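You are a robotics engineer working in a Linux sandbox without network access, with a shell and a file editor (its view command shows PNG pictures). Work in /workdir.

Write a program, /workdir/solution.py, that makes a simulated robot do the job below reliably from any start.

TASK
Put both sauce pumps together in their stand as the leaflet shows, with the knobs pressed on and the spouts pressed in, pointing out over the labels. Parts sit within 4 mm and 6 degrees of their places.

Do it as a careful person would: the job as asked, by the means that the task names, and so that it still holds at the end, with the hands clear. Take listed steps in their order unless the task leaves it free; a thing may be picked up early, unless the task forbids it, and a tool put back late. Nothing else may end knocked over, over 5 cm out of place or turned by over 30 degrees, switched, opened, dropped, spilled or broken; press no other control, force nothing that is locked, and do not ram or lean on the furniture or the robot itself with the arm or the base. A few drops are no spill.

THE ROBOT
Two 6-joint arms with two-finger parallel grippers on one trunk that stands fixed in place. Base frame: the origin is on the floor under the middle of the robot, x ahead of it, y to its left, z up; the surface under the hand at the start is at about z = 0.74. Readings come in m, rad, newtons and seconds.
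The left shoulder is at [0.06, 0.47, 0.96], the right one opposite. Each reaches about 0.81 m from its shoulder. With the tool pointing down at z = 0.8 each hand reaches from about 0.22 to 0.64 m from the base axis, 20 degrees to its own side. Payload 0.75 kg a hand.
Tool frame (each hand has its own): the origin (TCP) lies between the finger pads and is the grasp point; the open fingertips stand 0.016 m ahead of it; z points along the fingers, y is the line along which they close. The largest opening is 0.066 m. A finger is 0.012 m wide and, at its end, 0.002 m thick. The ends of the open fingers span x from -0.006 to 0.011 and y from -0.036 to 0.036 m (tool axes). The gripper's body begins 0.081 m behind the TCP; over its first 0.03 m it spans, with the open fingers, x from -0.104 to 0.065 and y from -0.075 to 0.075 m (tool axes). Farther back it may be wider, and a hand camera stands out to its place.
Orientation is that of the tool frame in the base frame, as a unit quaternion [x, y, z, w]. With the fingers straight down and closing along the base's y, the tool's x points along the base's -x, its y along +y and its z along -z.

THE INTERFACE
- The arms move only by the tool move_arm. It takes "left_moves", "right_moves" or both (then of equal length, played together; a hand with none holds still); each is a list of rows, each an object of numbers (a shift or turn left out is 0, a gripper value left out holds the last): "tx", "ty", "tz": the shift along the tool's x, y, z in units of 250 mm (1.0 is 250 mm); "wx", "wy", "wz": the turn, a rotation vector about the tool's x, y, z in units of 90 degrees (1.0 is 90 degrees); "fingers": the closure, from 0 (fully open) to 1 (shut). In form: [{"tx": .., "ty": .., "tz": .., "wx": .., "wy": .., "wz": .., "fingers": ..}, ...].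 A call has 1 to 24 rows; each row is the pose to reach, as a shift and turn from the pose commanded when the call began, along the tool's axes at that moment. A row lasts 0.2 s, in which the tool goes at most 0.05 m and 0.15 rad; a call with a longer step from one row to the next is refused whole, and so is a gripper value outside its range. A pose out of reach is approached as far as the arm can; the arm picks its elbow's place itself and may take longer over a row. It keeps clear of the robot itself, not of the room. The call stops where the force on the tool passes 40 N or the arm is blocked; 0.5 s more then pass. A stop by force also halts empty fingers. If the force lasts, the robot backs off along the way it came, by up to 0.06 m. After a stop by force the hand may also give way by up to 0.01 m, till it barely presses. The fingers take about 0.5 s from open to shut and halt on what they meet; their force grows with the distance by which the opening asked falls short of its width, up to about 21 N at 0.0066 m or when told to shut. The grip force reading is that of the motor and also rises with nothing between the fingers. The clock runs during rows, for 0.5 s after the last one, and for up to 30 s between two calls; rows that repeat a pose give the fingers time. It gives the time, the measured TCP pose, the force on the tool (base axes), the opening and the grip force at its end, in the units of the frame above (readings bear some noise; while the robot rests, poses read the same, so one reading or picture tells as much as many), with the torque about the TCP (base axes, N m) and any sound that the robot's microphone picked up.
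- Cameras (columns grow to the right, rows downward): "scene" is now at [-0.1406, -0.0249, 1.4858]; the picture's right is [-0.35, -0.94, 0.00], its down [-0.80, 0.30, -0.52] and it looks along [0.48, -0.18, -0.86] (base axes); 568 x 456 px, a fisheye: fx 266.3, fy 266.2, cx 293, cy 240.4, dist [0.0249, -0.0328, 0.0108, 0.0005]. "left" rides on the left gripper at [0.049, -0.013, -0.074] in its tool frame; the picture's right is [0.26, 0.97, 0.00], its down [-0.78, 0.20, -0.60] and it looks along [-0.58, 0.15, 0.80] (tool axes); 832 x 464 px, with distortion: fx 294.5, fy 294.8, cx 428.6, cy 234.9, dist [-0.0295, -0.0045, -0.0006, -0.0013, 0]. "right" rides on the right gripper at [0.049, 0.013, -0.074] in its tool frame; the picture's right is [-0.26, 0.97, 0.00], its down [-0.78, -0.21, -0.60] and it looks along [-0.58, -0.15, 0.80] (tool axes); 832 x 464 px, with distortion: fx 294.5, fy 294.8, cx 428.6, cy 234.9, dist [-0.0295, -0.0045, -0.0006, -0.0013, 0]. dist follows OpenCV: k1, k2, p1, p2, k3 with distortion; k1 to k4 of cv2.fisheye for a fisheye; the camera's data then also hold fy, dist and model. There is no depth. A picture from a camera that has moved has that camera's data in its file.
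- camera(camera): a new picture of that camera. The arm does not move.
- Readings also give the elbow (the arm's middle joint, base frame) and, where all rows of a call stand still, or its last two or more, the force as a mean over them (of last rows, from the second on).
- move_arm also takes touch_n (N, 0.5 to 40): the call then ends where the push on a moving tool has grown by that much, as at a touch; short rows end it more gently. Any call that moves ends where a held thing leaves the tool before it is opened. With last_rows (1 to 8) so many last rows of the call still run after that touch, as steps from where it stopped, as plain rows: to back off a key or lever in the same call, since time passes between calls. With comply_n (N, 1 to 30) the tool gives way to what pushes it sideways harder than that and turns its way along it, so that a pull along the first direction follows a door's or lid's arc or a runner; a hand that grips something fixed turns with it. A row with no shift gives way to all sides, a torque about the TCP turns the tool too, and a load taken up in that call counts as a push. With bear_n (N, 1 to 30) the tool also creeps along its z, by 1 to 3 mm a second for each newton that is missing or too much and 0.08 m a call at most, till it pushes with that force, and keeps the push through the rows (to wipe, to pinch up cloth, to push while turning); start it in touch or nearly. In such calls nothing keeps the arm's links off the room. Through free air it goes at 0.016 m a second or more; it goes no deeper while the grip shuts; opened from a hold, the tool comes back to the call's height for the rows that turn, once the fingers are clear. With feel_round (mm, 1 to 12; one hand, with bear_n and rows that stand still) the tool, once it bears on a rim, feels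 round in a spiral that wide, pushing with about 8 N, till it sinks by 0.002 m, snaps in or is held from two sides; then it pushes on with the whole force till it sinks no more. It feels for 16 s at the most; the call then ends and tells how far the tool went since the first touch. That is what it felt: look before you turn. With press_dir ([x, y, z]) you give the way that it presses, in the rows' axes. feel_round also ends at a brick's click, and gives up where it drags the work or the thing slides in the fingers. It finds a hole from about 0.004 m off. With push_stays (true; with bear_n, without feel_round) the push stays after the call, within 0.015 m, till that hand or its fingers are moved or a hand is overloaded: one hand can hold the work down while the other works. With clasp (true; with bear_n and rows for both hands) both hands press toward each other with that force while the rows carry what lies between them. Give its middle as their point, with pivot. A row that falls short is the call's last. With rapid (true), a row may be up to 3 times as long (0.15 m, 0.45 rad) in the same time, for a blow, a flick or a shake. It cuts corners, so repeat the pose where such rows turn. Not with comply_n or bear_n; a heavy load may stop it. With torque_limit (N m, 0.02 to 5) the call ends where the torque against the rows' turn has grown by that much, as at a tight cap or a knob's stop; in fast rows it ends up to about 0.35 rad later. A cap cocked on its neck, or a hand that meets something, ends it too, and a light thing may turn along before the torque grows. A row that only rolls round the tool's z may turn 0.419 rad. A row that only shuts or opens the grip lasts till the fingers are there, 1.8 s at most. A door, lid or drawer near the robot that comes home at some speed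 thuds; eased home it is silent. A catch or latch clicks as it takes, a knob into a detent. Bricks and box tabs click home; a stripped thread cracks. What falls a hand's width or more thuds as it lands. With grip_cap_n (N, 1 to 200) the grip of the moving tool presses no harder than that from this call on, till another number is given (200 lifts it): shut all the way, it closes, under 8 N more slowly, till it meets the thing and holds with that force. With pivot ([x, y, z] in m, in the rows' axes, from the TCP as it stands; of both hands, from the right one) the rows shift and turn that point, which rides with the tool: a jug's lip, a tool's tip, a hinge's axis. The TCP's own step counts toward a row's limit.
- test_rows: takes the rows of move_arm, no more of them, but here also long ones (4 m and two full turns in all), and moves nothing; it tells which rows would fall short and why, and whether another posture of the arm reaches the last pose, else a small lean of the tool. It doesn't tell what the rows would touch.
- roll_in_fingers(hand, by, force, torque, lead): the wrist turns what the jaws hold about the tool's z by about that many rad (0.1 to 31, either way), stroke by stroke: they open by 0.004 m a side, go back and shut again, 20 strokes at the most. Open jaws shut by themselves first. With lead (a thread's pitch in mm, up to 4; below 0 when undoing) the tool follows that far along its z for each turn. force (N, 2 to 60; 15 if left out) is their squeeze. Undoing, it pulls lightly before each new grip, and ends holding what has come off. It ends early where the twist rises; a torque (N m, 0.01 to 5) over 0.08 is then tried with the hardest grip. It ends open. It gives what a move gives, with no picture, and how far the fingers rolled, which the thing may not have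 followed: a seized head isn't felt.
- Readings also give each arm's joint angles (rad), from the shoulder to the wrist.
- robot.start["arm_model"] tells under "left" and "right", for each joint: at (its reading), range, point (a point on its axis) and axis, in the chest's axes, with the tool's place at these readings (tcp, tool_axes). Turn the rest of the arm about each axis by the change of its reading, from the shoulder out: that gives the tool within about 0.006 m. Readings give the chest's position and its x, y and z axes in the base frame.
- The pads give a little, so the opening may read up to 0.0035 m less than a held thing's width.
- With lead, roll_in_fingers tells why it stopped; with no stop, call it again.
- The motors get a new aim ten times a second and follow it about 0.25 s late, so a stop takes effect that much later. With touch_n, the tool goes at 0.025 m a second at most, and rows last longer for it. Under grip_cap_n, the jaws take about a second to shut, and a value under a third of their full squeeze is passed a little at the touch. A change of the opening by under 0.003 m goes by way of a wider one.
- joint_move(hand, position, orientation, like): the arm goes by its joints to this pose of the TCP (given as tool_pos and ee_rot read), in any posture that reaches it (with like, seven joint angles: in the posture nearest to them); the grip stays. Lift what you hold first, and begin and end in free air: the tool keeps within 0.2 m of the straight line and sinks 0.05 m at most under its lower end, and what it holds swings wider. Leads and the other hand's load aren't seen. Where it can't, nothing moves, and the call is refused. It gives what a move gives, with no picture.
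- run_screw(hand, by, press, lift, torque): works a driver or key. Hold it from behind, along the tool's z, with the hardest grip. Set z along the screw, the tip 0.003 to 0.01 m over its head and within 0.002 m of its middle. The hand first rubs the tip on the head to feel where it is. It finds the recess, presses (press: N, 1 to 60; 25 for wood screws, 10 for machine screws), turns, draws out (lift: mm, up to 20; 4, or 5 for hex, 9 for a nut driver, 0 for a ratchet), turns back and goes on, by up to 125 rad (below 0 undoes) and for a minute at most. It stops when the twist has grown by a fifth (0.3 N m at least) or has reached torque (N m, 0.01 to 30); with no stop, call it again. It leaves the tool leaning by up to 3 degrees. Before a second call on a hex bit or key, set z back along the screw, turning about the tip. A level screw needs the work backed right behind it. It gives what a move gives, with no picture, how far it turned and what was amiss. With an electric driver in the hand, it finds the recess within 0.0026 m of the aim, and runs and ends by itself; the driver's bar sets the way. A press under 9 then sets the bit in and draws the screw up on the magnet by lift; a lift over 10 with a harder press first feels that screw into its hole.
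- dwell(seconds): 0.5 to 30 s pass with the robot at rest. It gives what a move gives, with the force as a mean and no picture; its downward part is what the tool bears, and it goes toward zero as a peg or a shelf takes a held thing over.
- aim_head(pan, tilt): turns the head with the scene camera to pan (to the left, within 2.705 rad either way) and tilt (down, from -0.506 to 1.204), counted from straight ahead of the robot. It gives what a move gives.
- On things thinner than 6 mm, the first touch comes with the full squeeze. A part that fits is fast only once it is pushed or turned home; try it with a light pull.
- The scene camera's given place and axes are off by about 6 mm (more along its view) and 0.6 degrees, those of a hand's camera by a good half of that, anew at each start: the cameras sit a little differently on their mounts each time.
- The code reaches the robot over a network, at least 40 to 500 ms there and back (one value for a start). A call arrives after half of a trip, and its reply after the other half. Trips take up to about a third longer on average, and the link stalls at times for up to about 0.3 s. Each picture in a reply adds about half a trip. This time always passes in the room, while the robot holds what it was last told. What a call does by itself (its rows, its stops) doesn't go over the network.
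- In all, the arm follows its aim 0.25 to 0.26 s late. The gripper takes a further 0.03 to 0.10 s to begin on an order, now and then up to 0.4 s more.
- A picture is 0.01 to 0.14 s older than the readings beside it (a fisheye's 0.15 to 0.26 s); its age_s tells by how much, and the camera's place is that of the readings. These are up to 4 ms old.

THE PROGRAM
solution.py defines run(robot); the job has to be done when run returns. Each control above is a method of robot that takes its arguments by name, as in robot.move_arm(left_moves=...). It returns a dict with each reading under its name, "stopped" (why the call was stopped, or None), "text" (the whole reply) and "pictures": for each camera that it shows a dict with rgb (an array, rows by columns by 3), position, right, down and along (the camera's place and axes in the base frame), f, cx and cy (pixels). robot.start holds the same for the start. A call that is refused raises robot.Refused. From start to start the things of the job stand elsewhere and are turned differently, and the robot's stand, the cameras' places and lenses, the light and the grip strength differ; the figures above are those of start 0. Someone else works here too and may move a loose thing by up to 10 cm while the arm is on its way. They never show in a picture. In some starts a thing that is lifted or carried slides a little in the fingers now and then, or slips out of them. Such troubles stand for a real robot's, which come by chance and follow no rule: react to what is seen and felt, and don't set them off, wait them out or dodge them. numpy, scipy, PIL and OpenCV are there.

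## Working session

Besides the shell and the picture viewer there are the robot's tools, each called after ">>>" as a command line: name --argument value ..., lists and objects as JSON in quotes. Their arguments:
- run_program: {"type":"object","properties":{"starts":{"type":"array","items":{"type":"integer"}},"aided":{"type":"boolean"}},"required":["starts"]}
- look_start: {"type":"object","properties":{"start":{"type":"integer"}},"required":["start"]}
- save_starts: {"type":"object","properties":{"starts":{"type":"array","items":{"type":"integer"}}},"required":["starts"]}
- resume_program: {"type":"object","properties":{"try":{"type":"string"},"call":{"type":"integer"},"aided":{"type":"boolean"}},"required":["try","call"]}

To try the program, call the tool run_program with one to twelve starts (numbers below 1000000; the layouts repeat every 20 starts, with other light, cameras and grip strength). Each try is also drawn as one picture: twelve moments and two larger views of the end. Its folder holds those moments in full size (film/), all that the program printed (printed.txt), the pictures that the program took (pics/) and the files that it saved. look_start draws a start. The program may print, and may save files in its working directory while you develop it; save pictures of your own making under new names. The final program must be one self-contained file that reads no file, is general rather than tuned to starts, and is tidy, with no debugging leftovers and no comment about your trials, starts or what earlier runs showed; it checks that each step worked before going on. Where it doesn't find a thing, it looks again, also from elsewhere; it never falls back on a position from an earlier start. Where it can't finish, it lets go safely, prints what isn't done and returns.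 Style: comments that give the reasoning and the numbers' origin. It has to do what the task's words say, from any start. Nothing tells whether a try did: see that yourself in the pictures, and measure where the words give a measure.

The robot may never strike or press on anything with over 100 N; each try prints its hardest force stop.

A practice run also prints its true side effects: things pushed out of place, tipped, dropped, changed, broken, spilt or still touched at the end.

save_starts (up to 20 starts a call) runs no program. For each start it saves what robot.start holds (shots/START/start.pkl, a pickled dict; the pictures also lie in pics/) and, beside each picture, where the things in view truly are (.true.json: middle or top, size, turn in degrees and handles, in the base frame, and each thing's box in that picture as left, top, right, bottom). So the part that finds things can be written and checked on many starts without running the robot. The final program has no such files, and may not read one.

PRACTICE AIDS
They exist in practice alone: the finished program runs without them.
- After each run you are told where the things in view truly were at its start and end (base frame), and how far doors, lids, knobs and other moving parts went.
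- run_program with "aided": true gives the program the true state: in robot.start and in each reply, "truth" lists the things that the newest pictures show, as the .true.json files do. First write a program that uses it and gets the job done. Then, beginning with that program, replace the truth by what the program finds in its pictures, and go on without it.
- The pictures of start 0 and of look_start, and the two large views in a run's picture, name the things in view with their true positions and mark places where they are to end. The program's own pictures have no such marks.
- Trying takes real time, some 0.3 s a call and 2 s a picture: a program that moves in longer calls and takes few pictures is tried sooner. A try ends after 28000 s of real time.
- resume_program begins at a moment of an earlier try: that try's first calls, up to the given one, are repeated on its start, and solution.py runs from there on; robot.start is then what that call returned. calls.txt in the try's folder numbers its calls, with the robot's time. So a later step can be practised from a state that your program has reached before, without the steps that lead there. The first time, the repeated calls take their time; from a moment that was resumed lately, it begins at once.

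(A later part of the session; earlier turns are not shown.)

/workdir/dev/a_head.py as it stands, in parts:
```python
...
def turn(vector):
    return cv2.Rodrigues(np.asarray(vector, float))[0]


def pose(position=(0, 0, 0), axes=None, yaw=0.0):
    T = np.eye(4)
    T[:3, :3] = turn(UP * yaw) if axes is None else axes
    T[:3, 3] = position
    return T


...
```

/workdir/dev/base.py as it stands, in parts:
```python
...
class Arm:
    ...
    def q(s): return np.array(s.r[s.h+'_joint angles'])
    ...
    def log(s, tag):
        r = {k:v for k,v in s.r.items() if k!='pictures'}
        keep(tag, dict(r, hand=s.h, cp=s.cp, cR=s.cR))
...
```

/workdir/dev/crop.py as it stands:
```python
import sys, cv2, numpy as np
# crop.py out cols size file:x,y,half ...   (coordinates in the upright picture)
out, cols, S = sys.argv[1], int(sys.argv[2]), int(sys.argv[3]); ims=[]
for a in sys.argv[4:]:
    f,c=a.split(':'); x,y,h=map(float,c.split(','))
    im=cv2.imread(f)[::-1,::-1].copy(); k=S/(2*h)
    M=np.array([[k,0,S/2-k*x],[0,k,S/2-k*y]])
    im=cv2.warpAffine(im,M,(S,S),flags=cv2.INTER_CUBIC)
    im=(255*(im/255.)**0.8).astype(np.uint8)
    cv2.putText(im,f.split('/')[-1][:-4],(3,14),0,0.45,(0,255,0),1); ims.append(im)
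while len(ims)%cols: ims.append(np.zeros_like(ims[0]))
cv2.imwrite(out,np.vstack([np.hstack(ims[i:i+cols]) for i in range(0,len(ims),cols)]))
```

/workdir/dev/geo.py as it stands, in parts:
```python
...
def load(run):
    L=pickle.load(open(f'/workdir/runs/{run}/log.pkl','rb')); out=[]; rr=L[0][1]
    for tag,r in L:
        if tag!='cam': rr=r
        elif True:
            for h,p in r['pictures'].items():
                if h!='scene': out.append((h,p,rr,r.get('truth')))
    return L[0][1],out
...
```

View /workdir/m1.png

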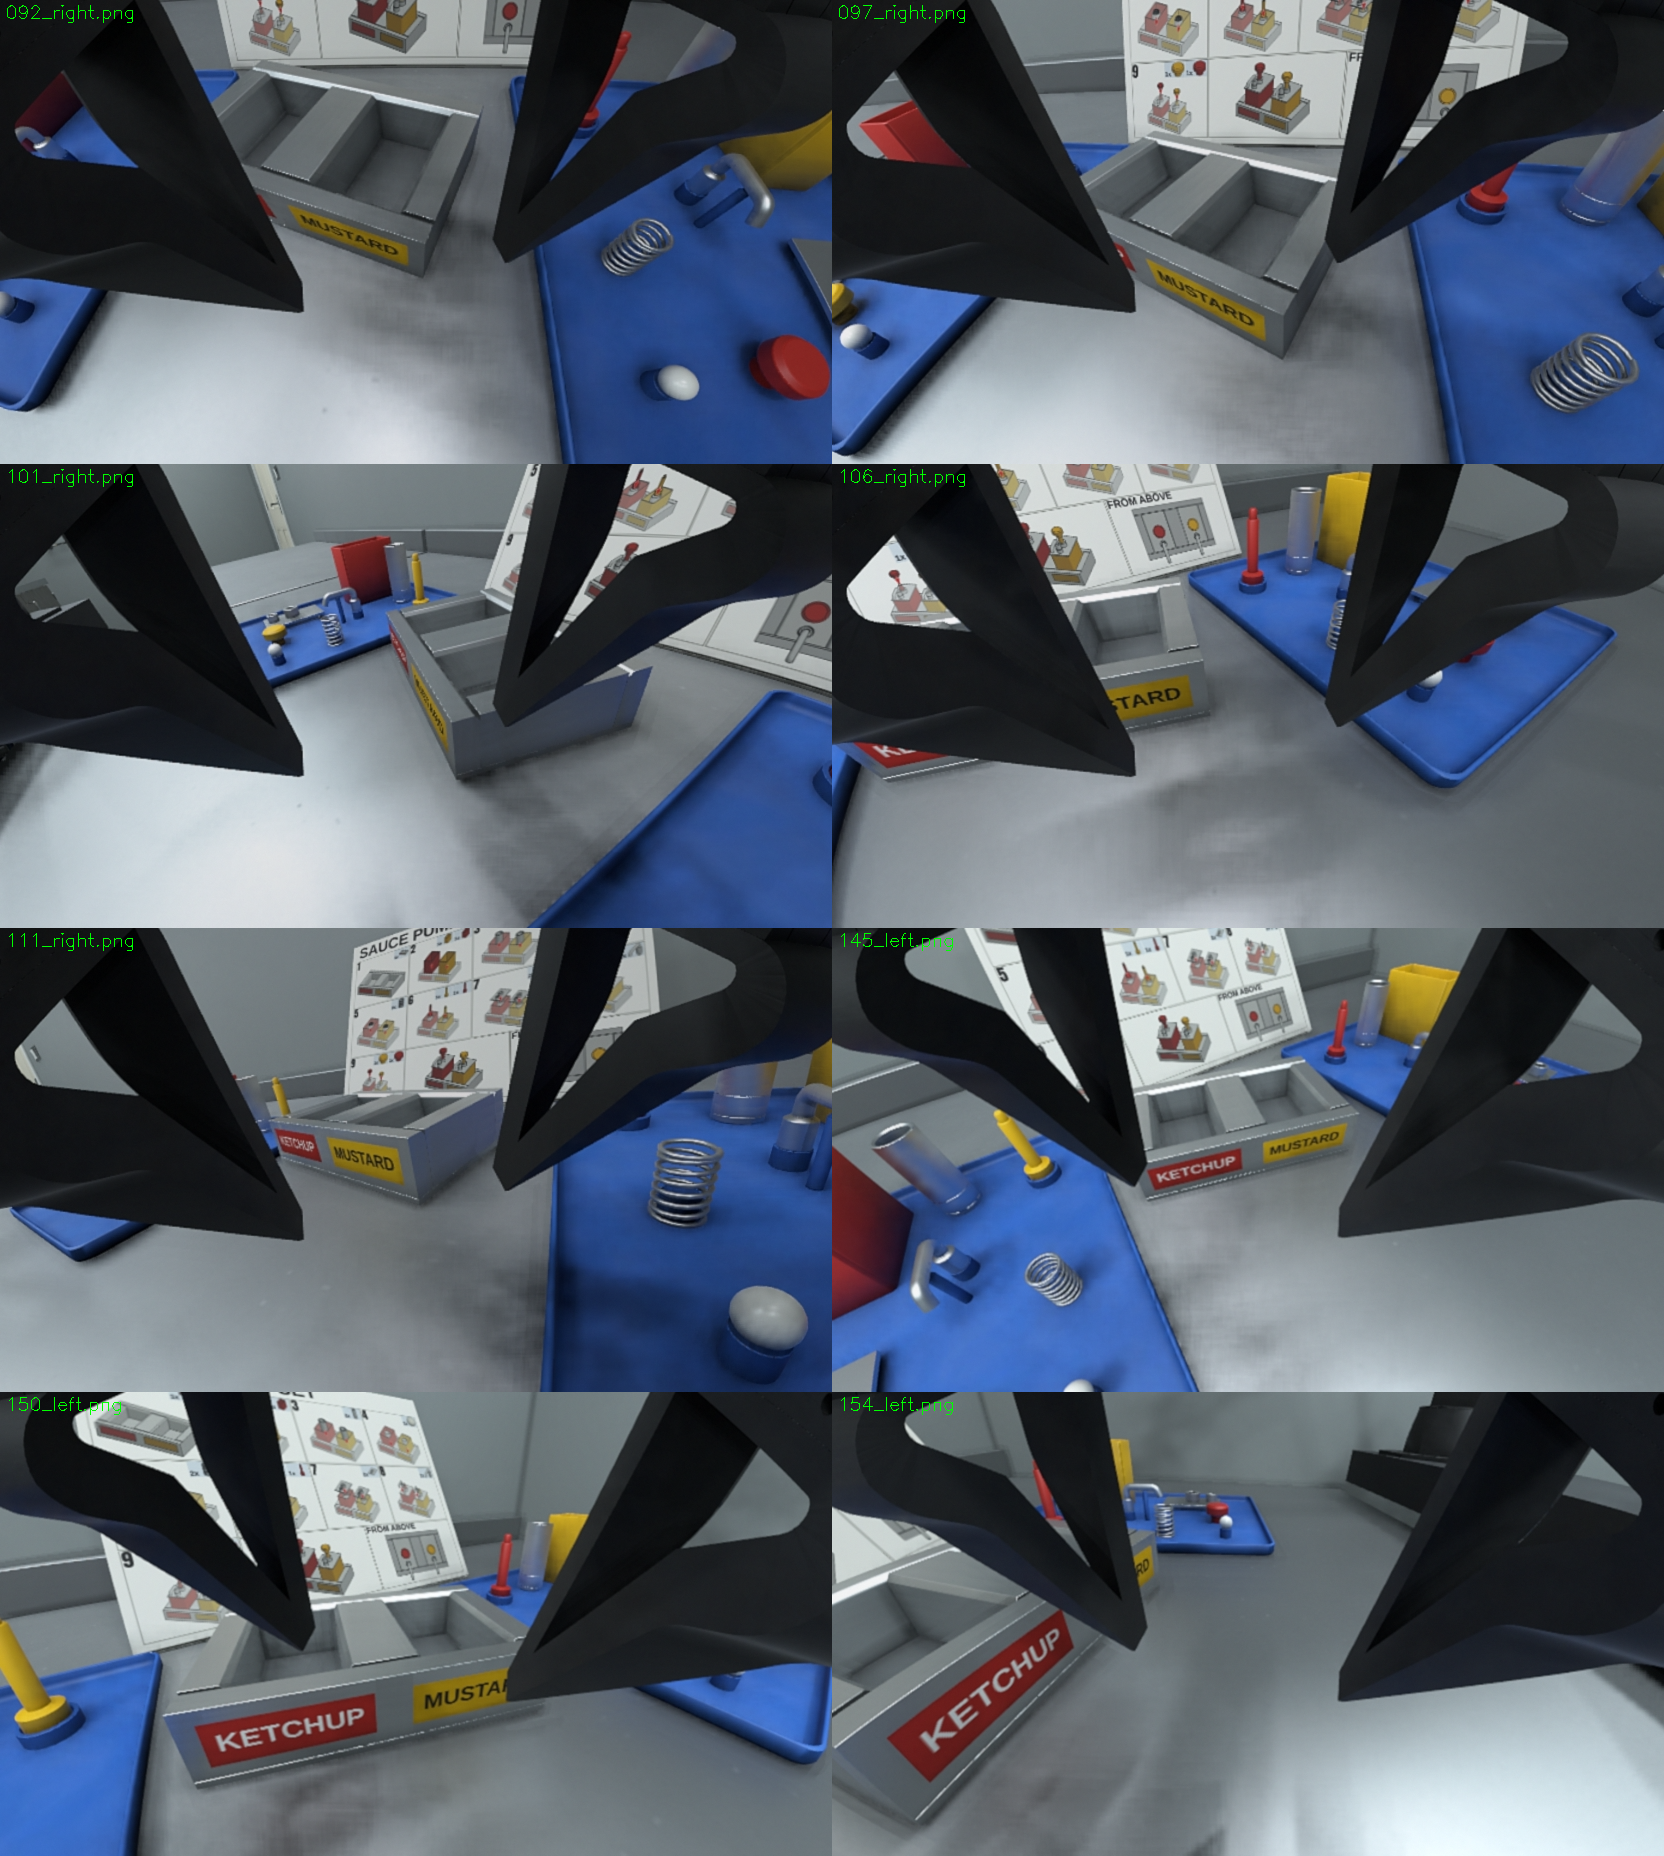

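```bash
cd /workdir; export OMP_NUM_THREADS=1; cat > /tmp/t.py <<'E'
exec(open('dev/geo.py').read())
SH={'left':np.array([.06,.47,.96]),'right':np.array([.06,-.47,.96])}
def chain(h,q):
    T=pose(SH[h]); fr=[]
    for k,(ax,link) in enumerate([(2,(0,0,0)),(1,(.06,0,.3)),(1,(0,0,.3)),(2,(0,0,0)),(1,(0,0,0)),(2,(0,0,.1997))]):
        fr.append((T[:3,3],T[:3,ax]))
        R=turn(np.eye(3)[ax]*q[k]); T=T@pose(R@link,R)
    J=np.array([np.r_[np.cross(a,T[:3,3]-p),a] for p,a in fr]).T
    return T,J
def ik(h,T):
    w=T[:3,3]-0.1997*T[:3,2]-SH[h]; r=np.hypot(w[0],w[1]); d=np.hypot(r,w[2]); L1=np.hypot(.06,.3);L2=.3;o=np.arctan2(.06,.3)
    e=np.arccos(np.clip((d*d-L1*L1-L2*L2)/(2*L1*L2),-1,1))
    q1=np.arctan2(w[1],w[0]);q2=np.arctan2(r,w[2])-np.arctan2(L2*np.sin(e),L1+L2*np.cos(e))-o;q4=e+o
    M=(turn(UP*q1)@turn([0,q2+q4,0])).T@T[:3,:3]
    return np.array([q1,q2,q4,np.arctan2(M[1,2],M[0,2]),np.arccos(np.clip(M[2,2],-1,1)),np.arctan2(M[2,1],-M[2,0])])
for run in('005_start0','006_start0'):
  L=pickle.load(open(f'runs/{run}/log.pkl','rb'))
  for h in('right','left'):
    X=[];Y=[];D=[];S=[];prev=None;Q=[];R=[]
    for t,r in L:
        if t in('mv','jm') and r['hand']==h and not r['stopped']:
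            T=pose(r[h+'_tool_pos'],Rotation.from_quat(r[h+'_ee_rot']).as_matrix()); q=ik(h,T); c=ik(h,pose(r['cp'],r['cR']))
            if np.abs(q-c).max()>.1: continue
            J=chain(h,q)[1]; tau=-J.T@np.r_[r[h+'_ft_force'],r[h+'_moment']]
            X.append(c-q);Y.append(tau);S.append(q-prev if prev is not None else q*0);prev=q;Q.append(q)
            R.append(np.hypot(*(T[:2,3]-SH[h][:2])))
            D.append(q-np.array(r[h+'_joint angles'])[[0,1,3,4,5,6]]*([-1,1,1,-1,1,-1] if h=='left' else 1))
    X,Y,S,Q,R=map(np.array,(X,Y,S,Q,R))
    if len(X)<10: continue
    print(run,h,len(X),'ik-read',np.mean(D,0)*1000,np.std(D,0)*1000)
    for j in range(6):
        p=np.polyfit(X[:,j],Y[:,j],1); res=Y[:,j]-np.polyval(p,X[:,j])
        up=S[:,j]>.01;dn=S[:,j]<-.01
        print(j,'kp %.1f off %.2f res %.2f'%(p[0],p[1],res.std()),' up %.1f+-%.1f dn %.1f+-%.1f'%(X[up,j].mean()*1e3,X[up,j].std()*1e3,X[dn,j].mean()*1e3,X[dn,j].std()*1e3), 'tau up %.2f dn %.2f'%(Y[up,j].mean(),Y[dn,j].mean()))
    if run=='006_start0' and h=='right':
        for j in(1,2):
          g=[np.sin(Q[:,1]+.197),np.sin(Q[:,1]+Q[:,2])]
          for m in(S[:,j]>.01,S[:,j]<-.01):
            A=np.c_[np.ones(m.sum()),g[0][m],g[1][m],R[m]]; A=A[:,[0,1,3]]; x=np.linalg.lstsq(A,X[m,j],rcond=None)[0]; print(j,x*1000,(X[m,j]-A@x).std()*1000)
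        for k in range(0,60): print(np.round(Q[k],2),np.round(S[k]*1000),np.round(X[k]*1000,1))
for t,r in L:
    if t=='cam': print({k:v for k,v in r['pictures']['right'].items() if k!='rgb'}, [ '%.7f'%x for x in r['pictures']['right']['right']]); break
E
python3 /tmp/t.py
```

```text
005_start0 right 86 ik-read [ 0.041 -1.59   2.06  -0.358 -1.055  0.939] [0.811 0.83  1.191 1.37  1.505 1.682]
0 kp -1.2 off 0.01 res 0.26  up 6.3+-17.7 dn 3.5+-18.7 tau up 0.09 dn 0.04
1 kp 5.8 off -0.18 res 0.55  up -3.7+-1.6 dn -37.3+-8.7 tau up -0.31 dn -0.43
2 kp 54.6 off 0.42 res 0.94  up 2.6+-10.7 dn -18.5+-13.1 tau up 1.22 dn -1.31
3 kp 2.8 off -0.00 res 0.08  up 5.7+-6.0 dn -5.1+-5.2 tau up 0.03 dn -0.01
4 kp -56.7 off 0.05 res 0.56  up 6.1+-5.2 dn -6.1+-4.5 tau up -0.59 dn 0.48
5 kp -0.3 off -0.00 res 0.03  up 5.8+-11.6 dn -4.0+-10.9 tau up -0.01 dn 0.01
006_start0 right 66 ik-read [ 0.057 -1.518  2.025 -1.053 -0.912  1.496] [0.686 3.328 6.88  2.69  3.551 3.425]
0 kp -1.0 off 0.02 res 0.28  up -7.4+-3.9 dn -5.1+-5.3 tau up 0.10 dn 0.02
1 kp 30.0 off -0.54 res 0.60  up 28.2+-11.0 dn 1.6+-10.0 tau up 0.41 dn -0.67
2 kp 4.1 off 0.20 res 0.96  up -50.5+-19.3 dn -57.4+-21.1 tau up 0.73 dn -0.77
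3 kp 0.1 off -0.00 res 0.12  up -1.5+-15.6 dn -16.5+-21.9 tau up -0.04 dn 0.02
4 kp -8.4 off -0.02 res 0.61  up -3.7+-14.3 dn -5.6+-13.4 tau up -0.32 dn 0.32
5 kp -0.4 off -0.00 res 0.02  up 0.8+-19.4 dn -7.9+-14.1 tau up -0.01 dn 0.02
1 [ 26.706 -32.311  48.424] 10.525416639449412
1 [ 19.955 -17.822 -15.622] 8.78807534762484
2 [  2.898 -74.694  -4.463] 13.788872943404511
2 [  35.968   20.88  -205.694] 17.83687698981431
[ 0.51  0.34  1.48 -0.    1.32  0.51] [ 0.  0.  0. -0.  0.  0.] [ 1.6 -1.8 -3.8  1.6  0.1 -0.8]
[0.14 0.85 0.73 0.   1.58 0.15] [-373.  509. -750.    2.  254. -367.] [  2.9   4.2 -42.   -0.6  19.7  -5.1]
[ 0.14  0.86  0.83 -0.    1.46  0.14] [   1.   10.   96.   -1. -116.   -3.] [  2.4   3.5 -21.7   0.9  10.   -1.7]
[ 0.14  0.86  0.73 -0.    1.58  0.14] [  0.  -2. -98.   0. 115.   0.] [  2.   -3.8 -40.7   0.6  20.2  -2. ]
[ 0.14  1.11  0.25 -0.01  1.76  0.14] [  -1.  249. -481.   -7.  182.   -2.] [ -3.8   3.2 -50.8  -4.2 -13.7  -8.9]
[ 0.14  0.87  0.74 -0.06  1.39  0.31] [  -2. -240.  494.  -48. -366.  169.] [ -1.5  12.5 -87.9  -8.3  13.1   4.5]
[ 0.14  0.87  0.85 -0.06  1.28  0.32] [  -1.    1.  109.   -1. -110.    7.] [ -0.5  16.6 -89.3  -8.5  10.6   4.6]
[ 0.24  0.88  0.83 -0.02  1.15  0.07] [ 102.   14.  -22.   40. -135. -246.] [ -2.5  46.3 -99.8  -2.6  19.5  -5.2]
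[ 0.29  0.66  1.23 -0.23  0.74  0.41] [  48. -223.  400. -215. -411.  344.] [ -3.7  -2.  -58.   -8.   -4.9  -1.7]
[ 0.29  0.7   1.31 -0.29  0.59  0.48] [   3.   43.   79.  -59. -152.   68.] [ -6.7  30.5 -64.5   0.9   4.1  -6.7]
[ 0.29  0.66  1.25 -0.24  0.72  0.42] [  1. -44. -58.  49. 136. -60.] [ -8.   -1.1 -78.9   2.2  11.1  -9.3]
[ 0.37  0.84  1.03 -0.05  0.87  0.13] [  78.  179. -221.  194.  149. -293.] [ -6.   38.6 -85.8  -5.3  14.1  -4.5]
[ 0.34  0.64  1.3   0.12  0.58 -0.18] [ -30. -199.  272.  174. -296. -311.] [ -7.9  -6.1 -49.7   3.4 -13.   -8.4]
[ 0.34  0.74  1.39  0.2   0.36 -0.26] [  -2.  100.   92.   76. -221.  -79.] [ -6.2  29.1 -66.8  -3.4   0.4  -5.8]
[ 0.34  0.64  1.32  0.13  0.57 -0.18] [   2. -101.  -77.  -68.  211.   77.] [ -7.8  -5.1 -65.   -4.3  -2.7  -6.4]
[ 0.6   0.74  1.08 -0.66  1.07  1.27] [ 263.  104. -242. -792.  503. 1457.] [-10.2  28.9 -75.  -17.3   1.7  -3.4]
[ 0.6   0.89  1.16 -0.77  0.89  1.48] [   1.  147.   87. -113. -177.  205.] [-11.4  34.6 -69.2 -15.   -4.4 -10.6]
[ 0.6   0.78  1.07 -0.66  1.07  1.28] [   1. -115.  -91.  108.  178. -202.] [-11.9  -3.5 -71.2 -12.5   0.3  -6.2]
[ 0.44  0.79  0.87 -0.33  1.61  1.83] [-160.   16. -198.  334.  538.  556.] [ -5.6  32.8 -87.   -6.6  13.5  -1.5]
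[ 0.44  0.88  1.04 -0.33  1.36  1.93] [   2.   89.  170.    0. -253.   98.] [ -7.4  38.9 -82.3 -13.7  12.2  -9.1]
[ 0.52  1.18  0.2  -0.58  2.05  1.87] [  73.  299. -845. -250.  698.  -60.] [ -5.9  -9.2   0.  -10.6 -27.8  13.9]
[ 0.29  0.7   1.02 -0.    1.47  0.29] [ -227.  -484.   824.   579.  -586. -1579.] [ -5.6  24.2 -83.3   1.4  14.9  -7.7]
[0.29 0.78 1.18 0.   1.21 0.29] [  -1.   85.  157.    2. -256.    1.] [ -4.5  35.7 -76.6  -0.4  11.8  -8.3]
[0.29 0.72 1.03 0.   1.46 0.29] [   1.  -63. -153.    0.  252.   -3.] [ -5.7   2.9 -87.   -0.5  19.5  -5.7]
[0.15 0.46 1.43 0.   1.31 0.15] [-141. -252.  400.    2. -158. -137.] [ -1.7  -5.3 -35.5  -2.3 -13.5  -5.1]
[0.15 0.6  1.58 0.   0.98 0.15] [   2.  136.  157.   -2. -321.    1.] [ -4.1  32.1 -55.1  -0.   -3.3  -6. ]
[0.15 0.46 1.45 0.   1.29 0.15] [   0. -141. -132.    2.  309.   -2.] [ -4.5  -0.7 -60.   -1.6  -1.7  -4. ]
[ 0.17  0.1   2.02 -0.11  0.65  0.25] [  20. -362.  565. -113. -641.  102.] [ -0.4   8.3 -23.8 -14.2 -35.9   4.6]
[ 0.17  0.37  2.14 -0.32  0.23  0.47] [   2.  274.  128. -205. -418.  220.] [ -2.6  30.8 -40.1 -26.7 -17.5  17.6]
[ 0.18  0.1   2.04 -0.12  0.64  0.26] [   2. -274. -108.  196.  404. -212.] [ -4.5   8.8 -44.1  -5.3 -21.2  -3.1]
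[-0.1   0.3   1.71  0.47  1.17 -1.68] [ -278.   207.  -321.   592.   530. -1945.] [  0.5  26.1 -50.6   5.7  -9.9 -11.2]
[-0.1   0.52  1.82  0.57  0.89 -1.88] [  -1.  216.  102.   95. -279. -195.] [  1.3  27.8 -46.6  12.5 -11.5  -8. ]
[-0.1   0.33  1.71  0.47  1.17 -1.69] [   1. -189. -104.  -96.  281.  193.] [  0.6  -0.5 -48.3   6.5 -12.1  -9.5]
[-0.22  0.22  1.96  0.79  1.07 -1.87] [-117. -113.  246.  322.  -97. -181.] [  1.8   6.3 -24.6  29.7 -20.7 -23.1]
[-0.22  0.51  2.05  1.03  0.83 -2.26] [  -3.  294.   89.  240. -243. -397.] [  5.   30.9 -44.9  22.4  -9.2 -13.1]
[-0.22  0.22  1.98  0.81  1.06 -1.88] [  -1. -295.  -64. -222.  232.  387.] [  6.1   7.6 -48.9  11.7 -10.2 -13.5]
[ 0.52  0.    2.19 -0.58  0.51  0.96] [  739.  -215.   206. -1388.  -549.  2835.] [-12.2  33.8 -33.8 -58.9 -28.7  44.1]
[ 0.52  0.36  2.29 -1.67  0.28  2.13] [    2.   362.    97. -1097.  -232.  1169.] [-13.9  38.2 -40.1 -88.5   3.6  67.8]
[ 0.52  0.02  2.19 -0.59  0.51  0.97] [    1.  -338.   -97.  1082.   227. -1157.] [-14.7   9.7 -34.1 -43.  -23.9  32.7]
[ 0.64  0.15  1.93 -0.36  0.77  0.85] [ 118.  128. -261.  237.  257. -117.] [-12.6  28.1 -40.6 -16.8 -19.8   3.7]
[ 0.64  0.42  2.04 -0.64  0.43  1.19] [   3.  270.  107. -281. -341.  341.] [-16.   34.  -38.6 -36.2 -17.3  14.8]
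[ 0.64  0.18  1.92 -0.36  0.77  0.86] [   1. -243. -111.  280.  341. -337.] [-17.    1.4 -36.7 -16.4 -19.8   0.3]
[ 0.47  0.31  1.71 -0.07  0.73  0.17] [-169.  131. -217.  284.  -35. -690.] [-11.7  28.8 -57.4   0.5 -11.9 -13. ]
[ 0.47  0.53  1.8  -0.11  0.41  0.22] [   1.  217.   94.  -43. -319.   57.] [-13.1  27.9 -45.3  -6.5 -13.1 -11.8]
[ 0.47  0.34  1.7  -0.07  0.73  0.17] [  -0. -184. -106.   45.  319.  -58.] [-12.9  -3.5 -45.1  -2.2 -12.1 -11.3]
[0.7  0.84 0.74 0.01 1.6  0.34] [ 223.  497. -956.   81.  868.  179.] [-10.7  35.9 -89.3 -12.   16.4  -7.9]
[0.7  0.87 0.9  0.01 1.4  0.35] [  -0.   30.  160.   -2. -198.    4.] [-10.4  32.4 -65.7  -9.9   4.4 -11.9]
[0.7  0.87 0.73 0.01 1.6  0.35] [   1.   -3. -167.    2.  201.   -2.] [-11.1   8.9 -82.5 -11.6  13.3 -10.2]
[ 0.69  0.76  0.95 -0.03  1.24  0.18] [  -3. -108.  219.  -44. -367. -166.] [-13.   -9.7 -42.9 -10.6 -10.6 -14.8]
[ 0.69  0.78  1.09 -0.04  1.04  0.18] [  -2.   20.  141.   -4. -193.    3.] [-11.4  28.7 -55.2 -10.4  -4.1  -8.1]
[ 0.69  0.75  0.97 -0.03  1.22  0.18] [   0.  -24. -119.    2.  181.   -5.] [-11.5  -5.7 -64.4  -8.8   1.6 -12.3]
[ 0.55  0.54  1.35  0.27  1.06 -0.84] [ -137.  -216.   374.   304.  -165. -1016.] [-11.4  -9.2 -32.    1.6  -5.9 -16.1]
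[ 0.55  0.61  1.46  0.32  0.86 -0.92] [  -2.   70.  113.   50. -195.  -81.] [ -9.5  25.1 -42.7  -5.6  -9.3  -8.3]
[ 0.55  0.54  1.37  0.28  1.06 -0.85] [  1. -72. -95. -41. 194.  72.] [-10.4  -7.  -49.6  -7.1  -4.9  -7.9]
[ 0.84  0.66  1.07 -0.22  1.32  1.16] [ 286.  129. -292. -499.  267. 2010.] [ -9.1  23.7 -54.7 -20.7  -1.4  -7.7]
[ 0.84  0.75  1.21 -0.24  1.1   1.22] [   0.   87.  134.  -19. -223.   59.] [ -9.6  30.8 -52.  -23.7  -1.5  -5.6]
[ 0.84  0.7   1.07 -0.23  1.33  1.17] [   2.  -53. -141.   14.  233.  -58.] [-11.7 -10.4 -47.5 -16.2 -10.8  -9.1]
[ 0.68  0.27  1.85  0.04  0.46 -0.05] [ -161.  -430.   780.   268.  -870. -1214.] [-12.6   0.6 -23.3  -2.5 -25.7 -12.3]
[ 0.68  0.47  1.94  0.1   0.15 -0.1 ] [   4.  197.   94.   56. -312.  -52.] [-16.7  30.6 -34.9  34.6 -21.8 -56.2]
[ 0.69  0.27  1.87  0.04  0.46 -0.04] [   2. -199.  -74.  -61.  305.   63.] [-19.1   2.7 -43.6   2.3 -18.  -23.6]
006_start0 left 20 ik-read [ 0.241 -1.715  2.788 -0.295 -1.292 -0.284] [0.749 0.698 1.107 0.912 1.442 1.164]
0 kp 52.7 off 0.09 res 0.30  up 0.5+-2.3 dn 2.5+-1.6 tau up 0.25 dn -0.01
1 kp 23.6 off 0.36 res 0.81  up -6.7+-6.8 dn -23.4+-13.1 tau up 0.42 dn -0.67
2 kp 78.1 off 0.98 res 0.79  up -8.1+-7.2 dn -22.8+-6.3 tau up 0.54 dn -0.87
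3 kp 0.4 off 0.02 res 0.09  up 3.8+-2.8 dn -5.3+-2.2 tau up 0.06 dn -0.00
4 kp -36.6 off -0.14 res 0.75  up 6.2+-4.7 dn -2.6+-4.5 tau up -0.58 dn 0.33
5 kp 1.3 off 0.01 res 0.02  up 2.0+-3.0 dn -6.4+-0.5 tau up 0.02 dn 0.02
{'position': array([ 0.57 , -0.379,  0.948]), 'right': array([ 0.261,  0.965, -0.004]), 'down': array([ 0.779, -0.208,  0.591]), 'along': array([ 0.57 , -0.158, -0.807]), 'f': 294.5, 'cx': 428.6, 'cy': 234.9, 'fy': 294.8, 'dist': array([-0.029, -0.004, -0.001, -0.001,  0.   ]), 'model': 'radial', 'age_s': 0.036} ['0.2612000', '0.9653000', '-0.0041000']
```

```bash
cd /workdir; export OMP_NUM_THREADS=1; P=runs/006_start0/pics; python3 dev/crop.py m1.png 4 420 $P/047_right.png:360,290,90 $P/043_right.png:360,295,80 $P/067_right.png:450,300,130 $P/072_right.png:470,290,130 $P/057_right.png:410,320,130 $P/062_right.png:350,290,110 $P/077_right.png:360,290,70 $P/077_right.png:165,360,70 $P/150_left.png:380,240,90 $P/092_right.png:400,160,90 $P/111_right.png:685,250,70 $P/150_left.png:50,290,70 $P/033_right.png:400,280,130 $P/028_right.png:400,280,130 $P/018_right.png:400,280,130 $P/009_right.png:400,280,130
```

```text
(no output)
```

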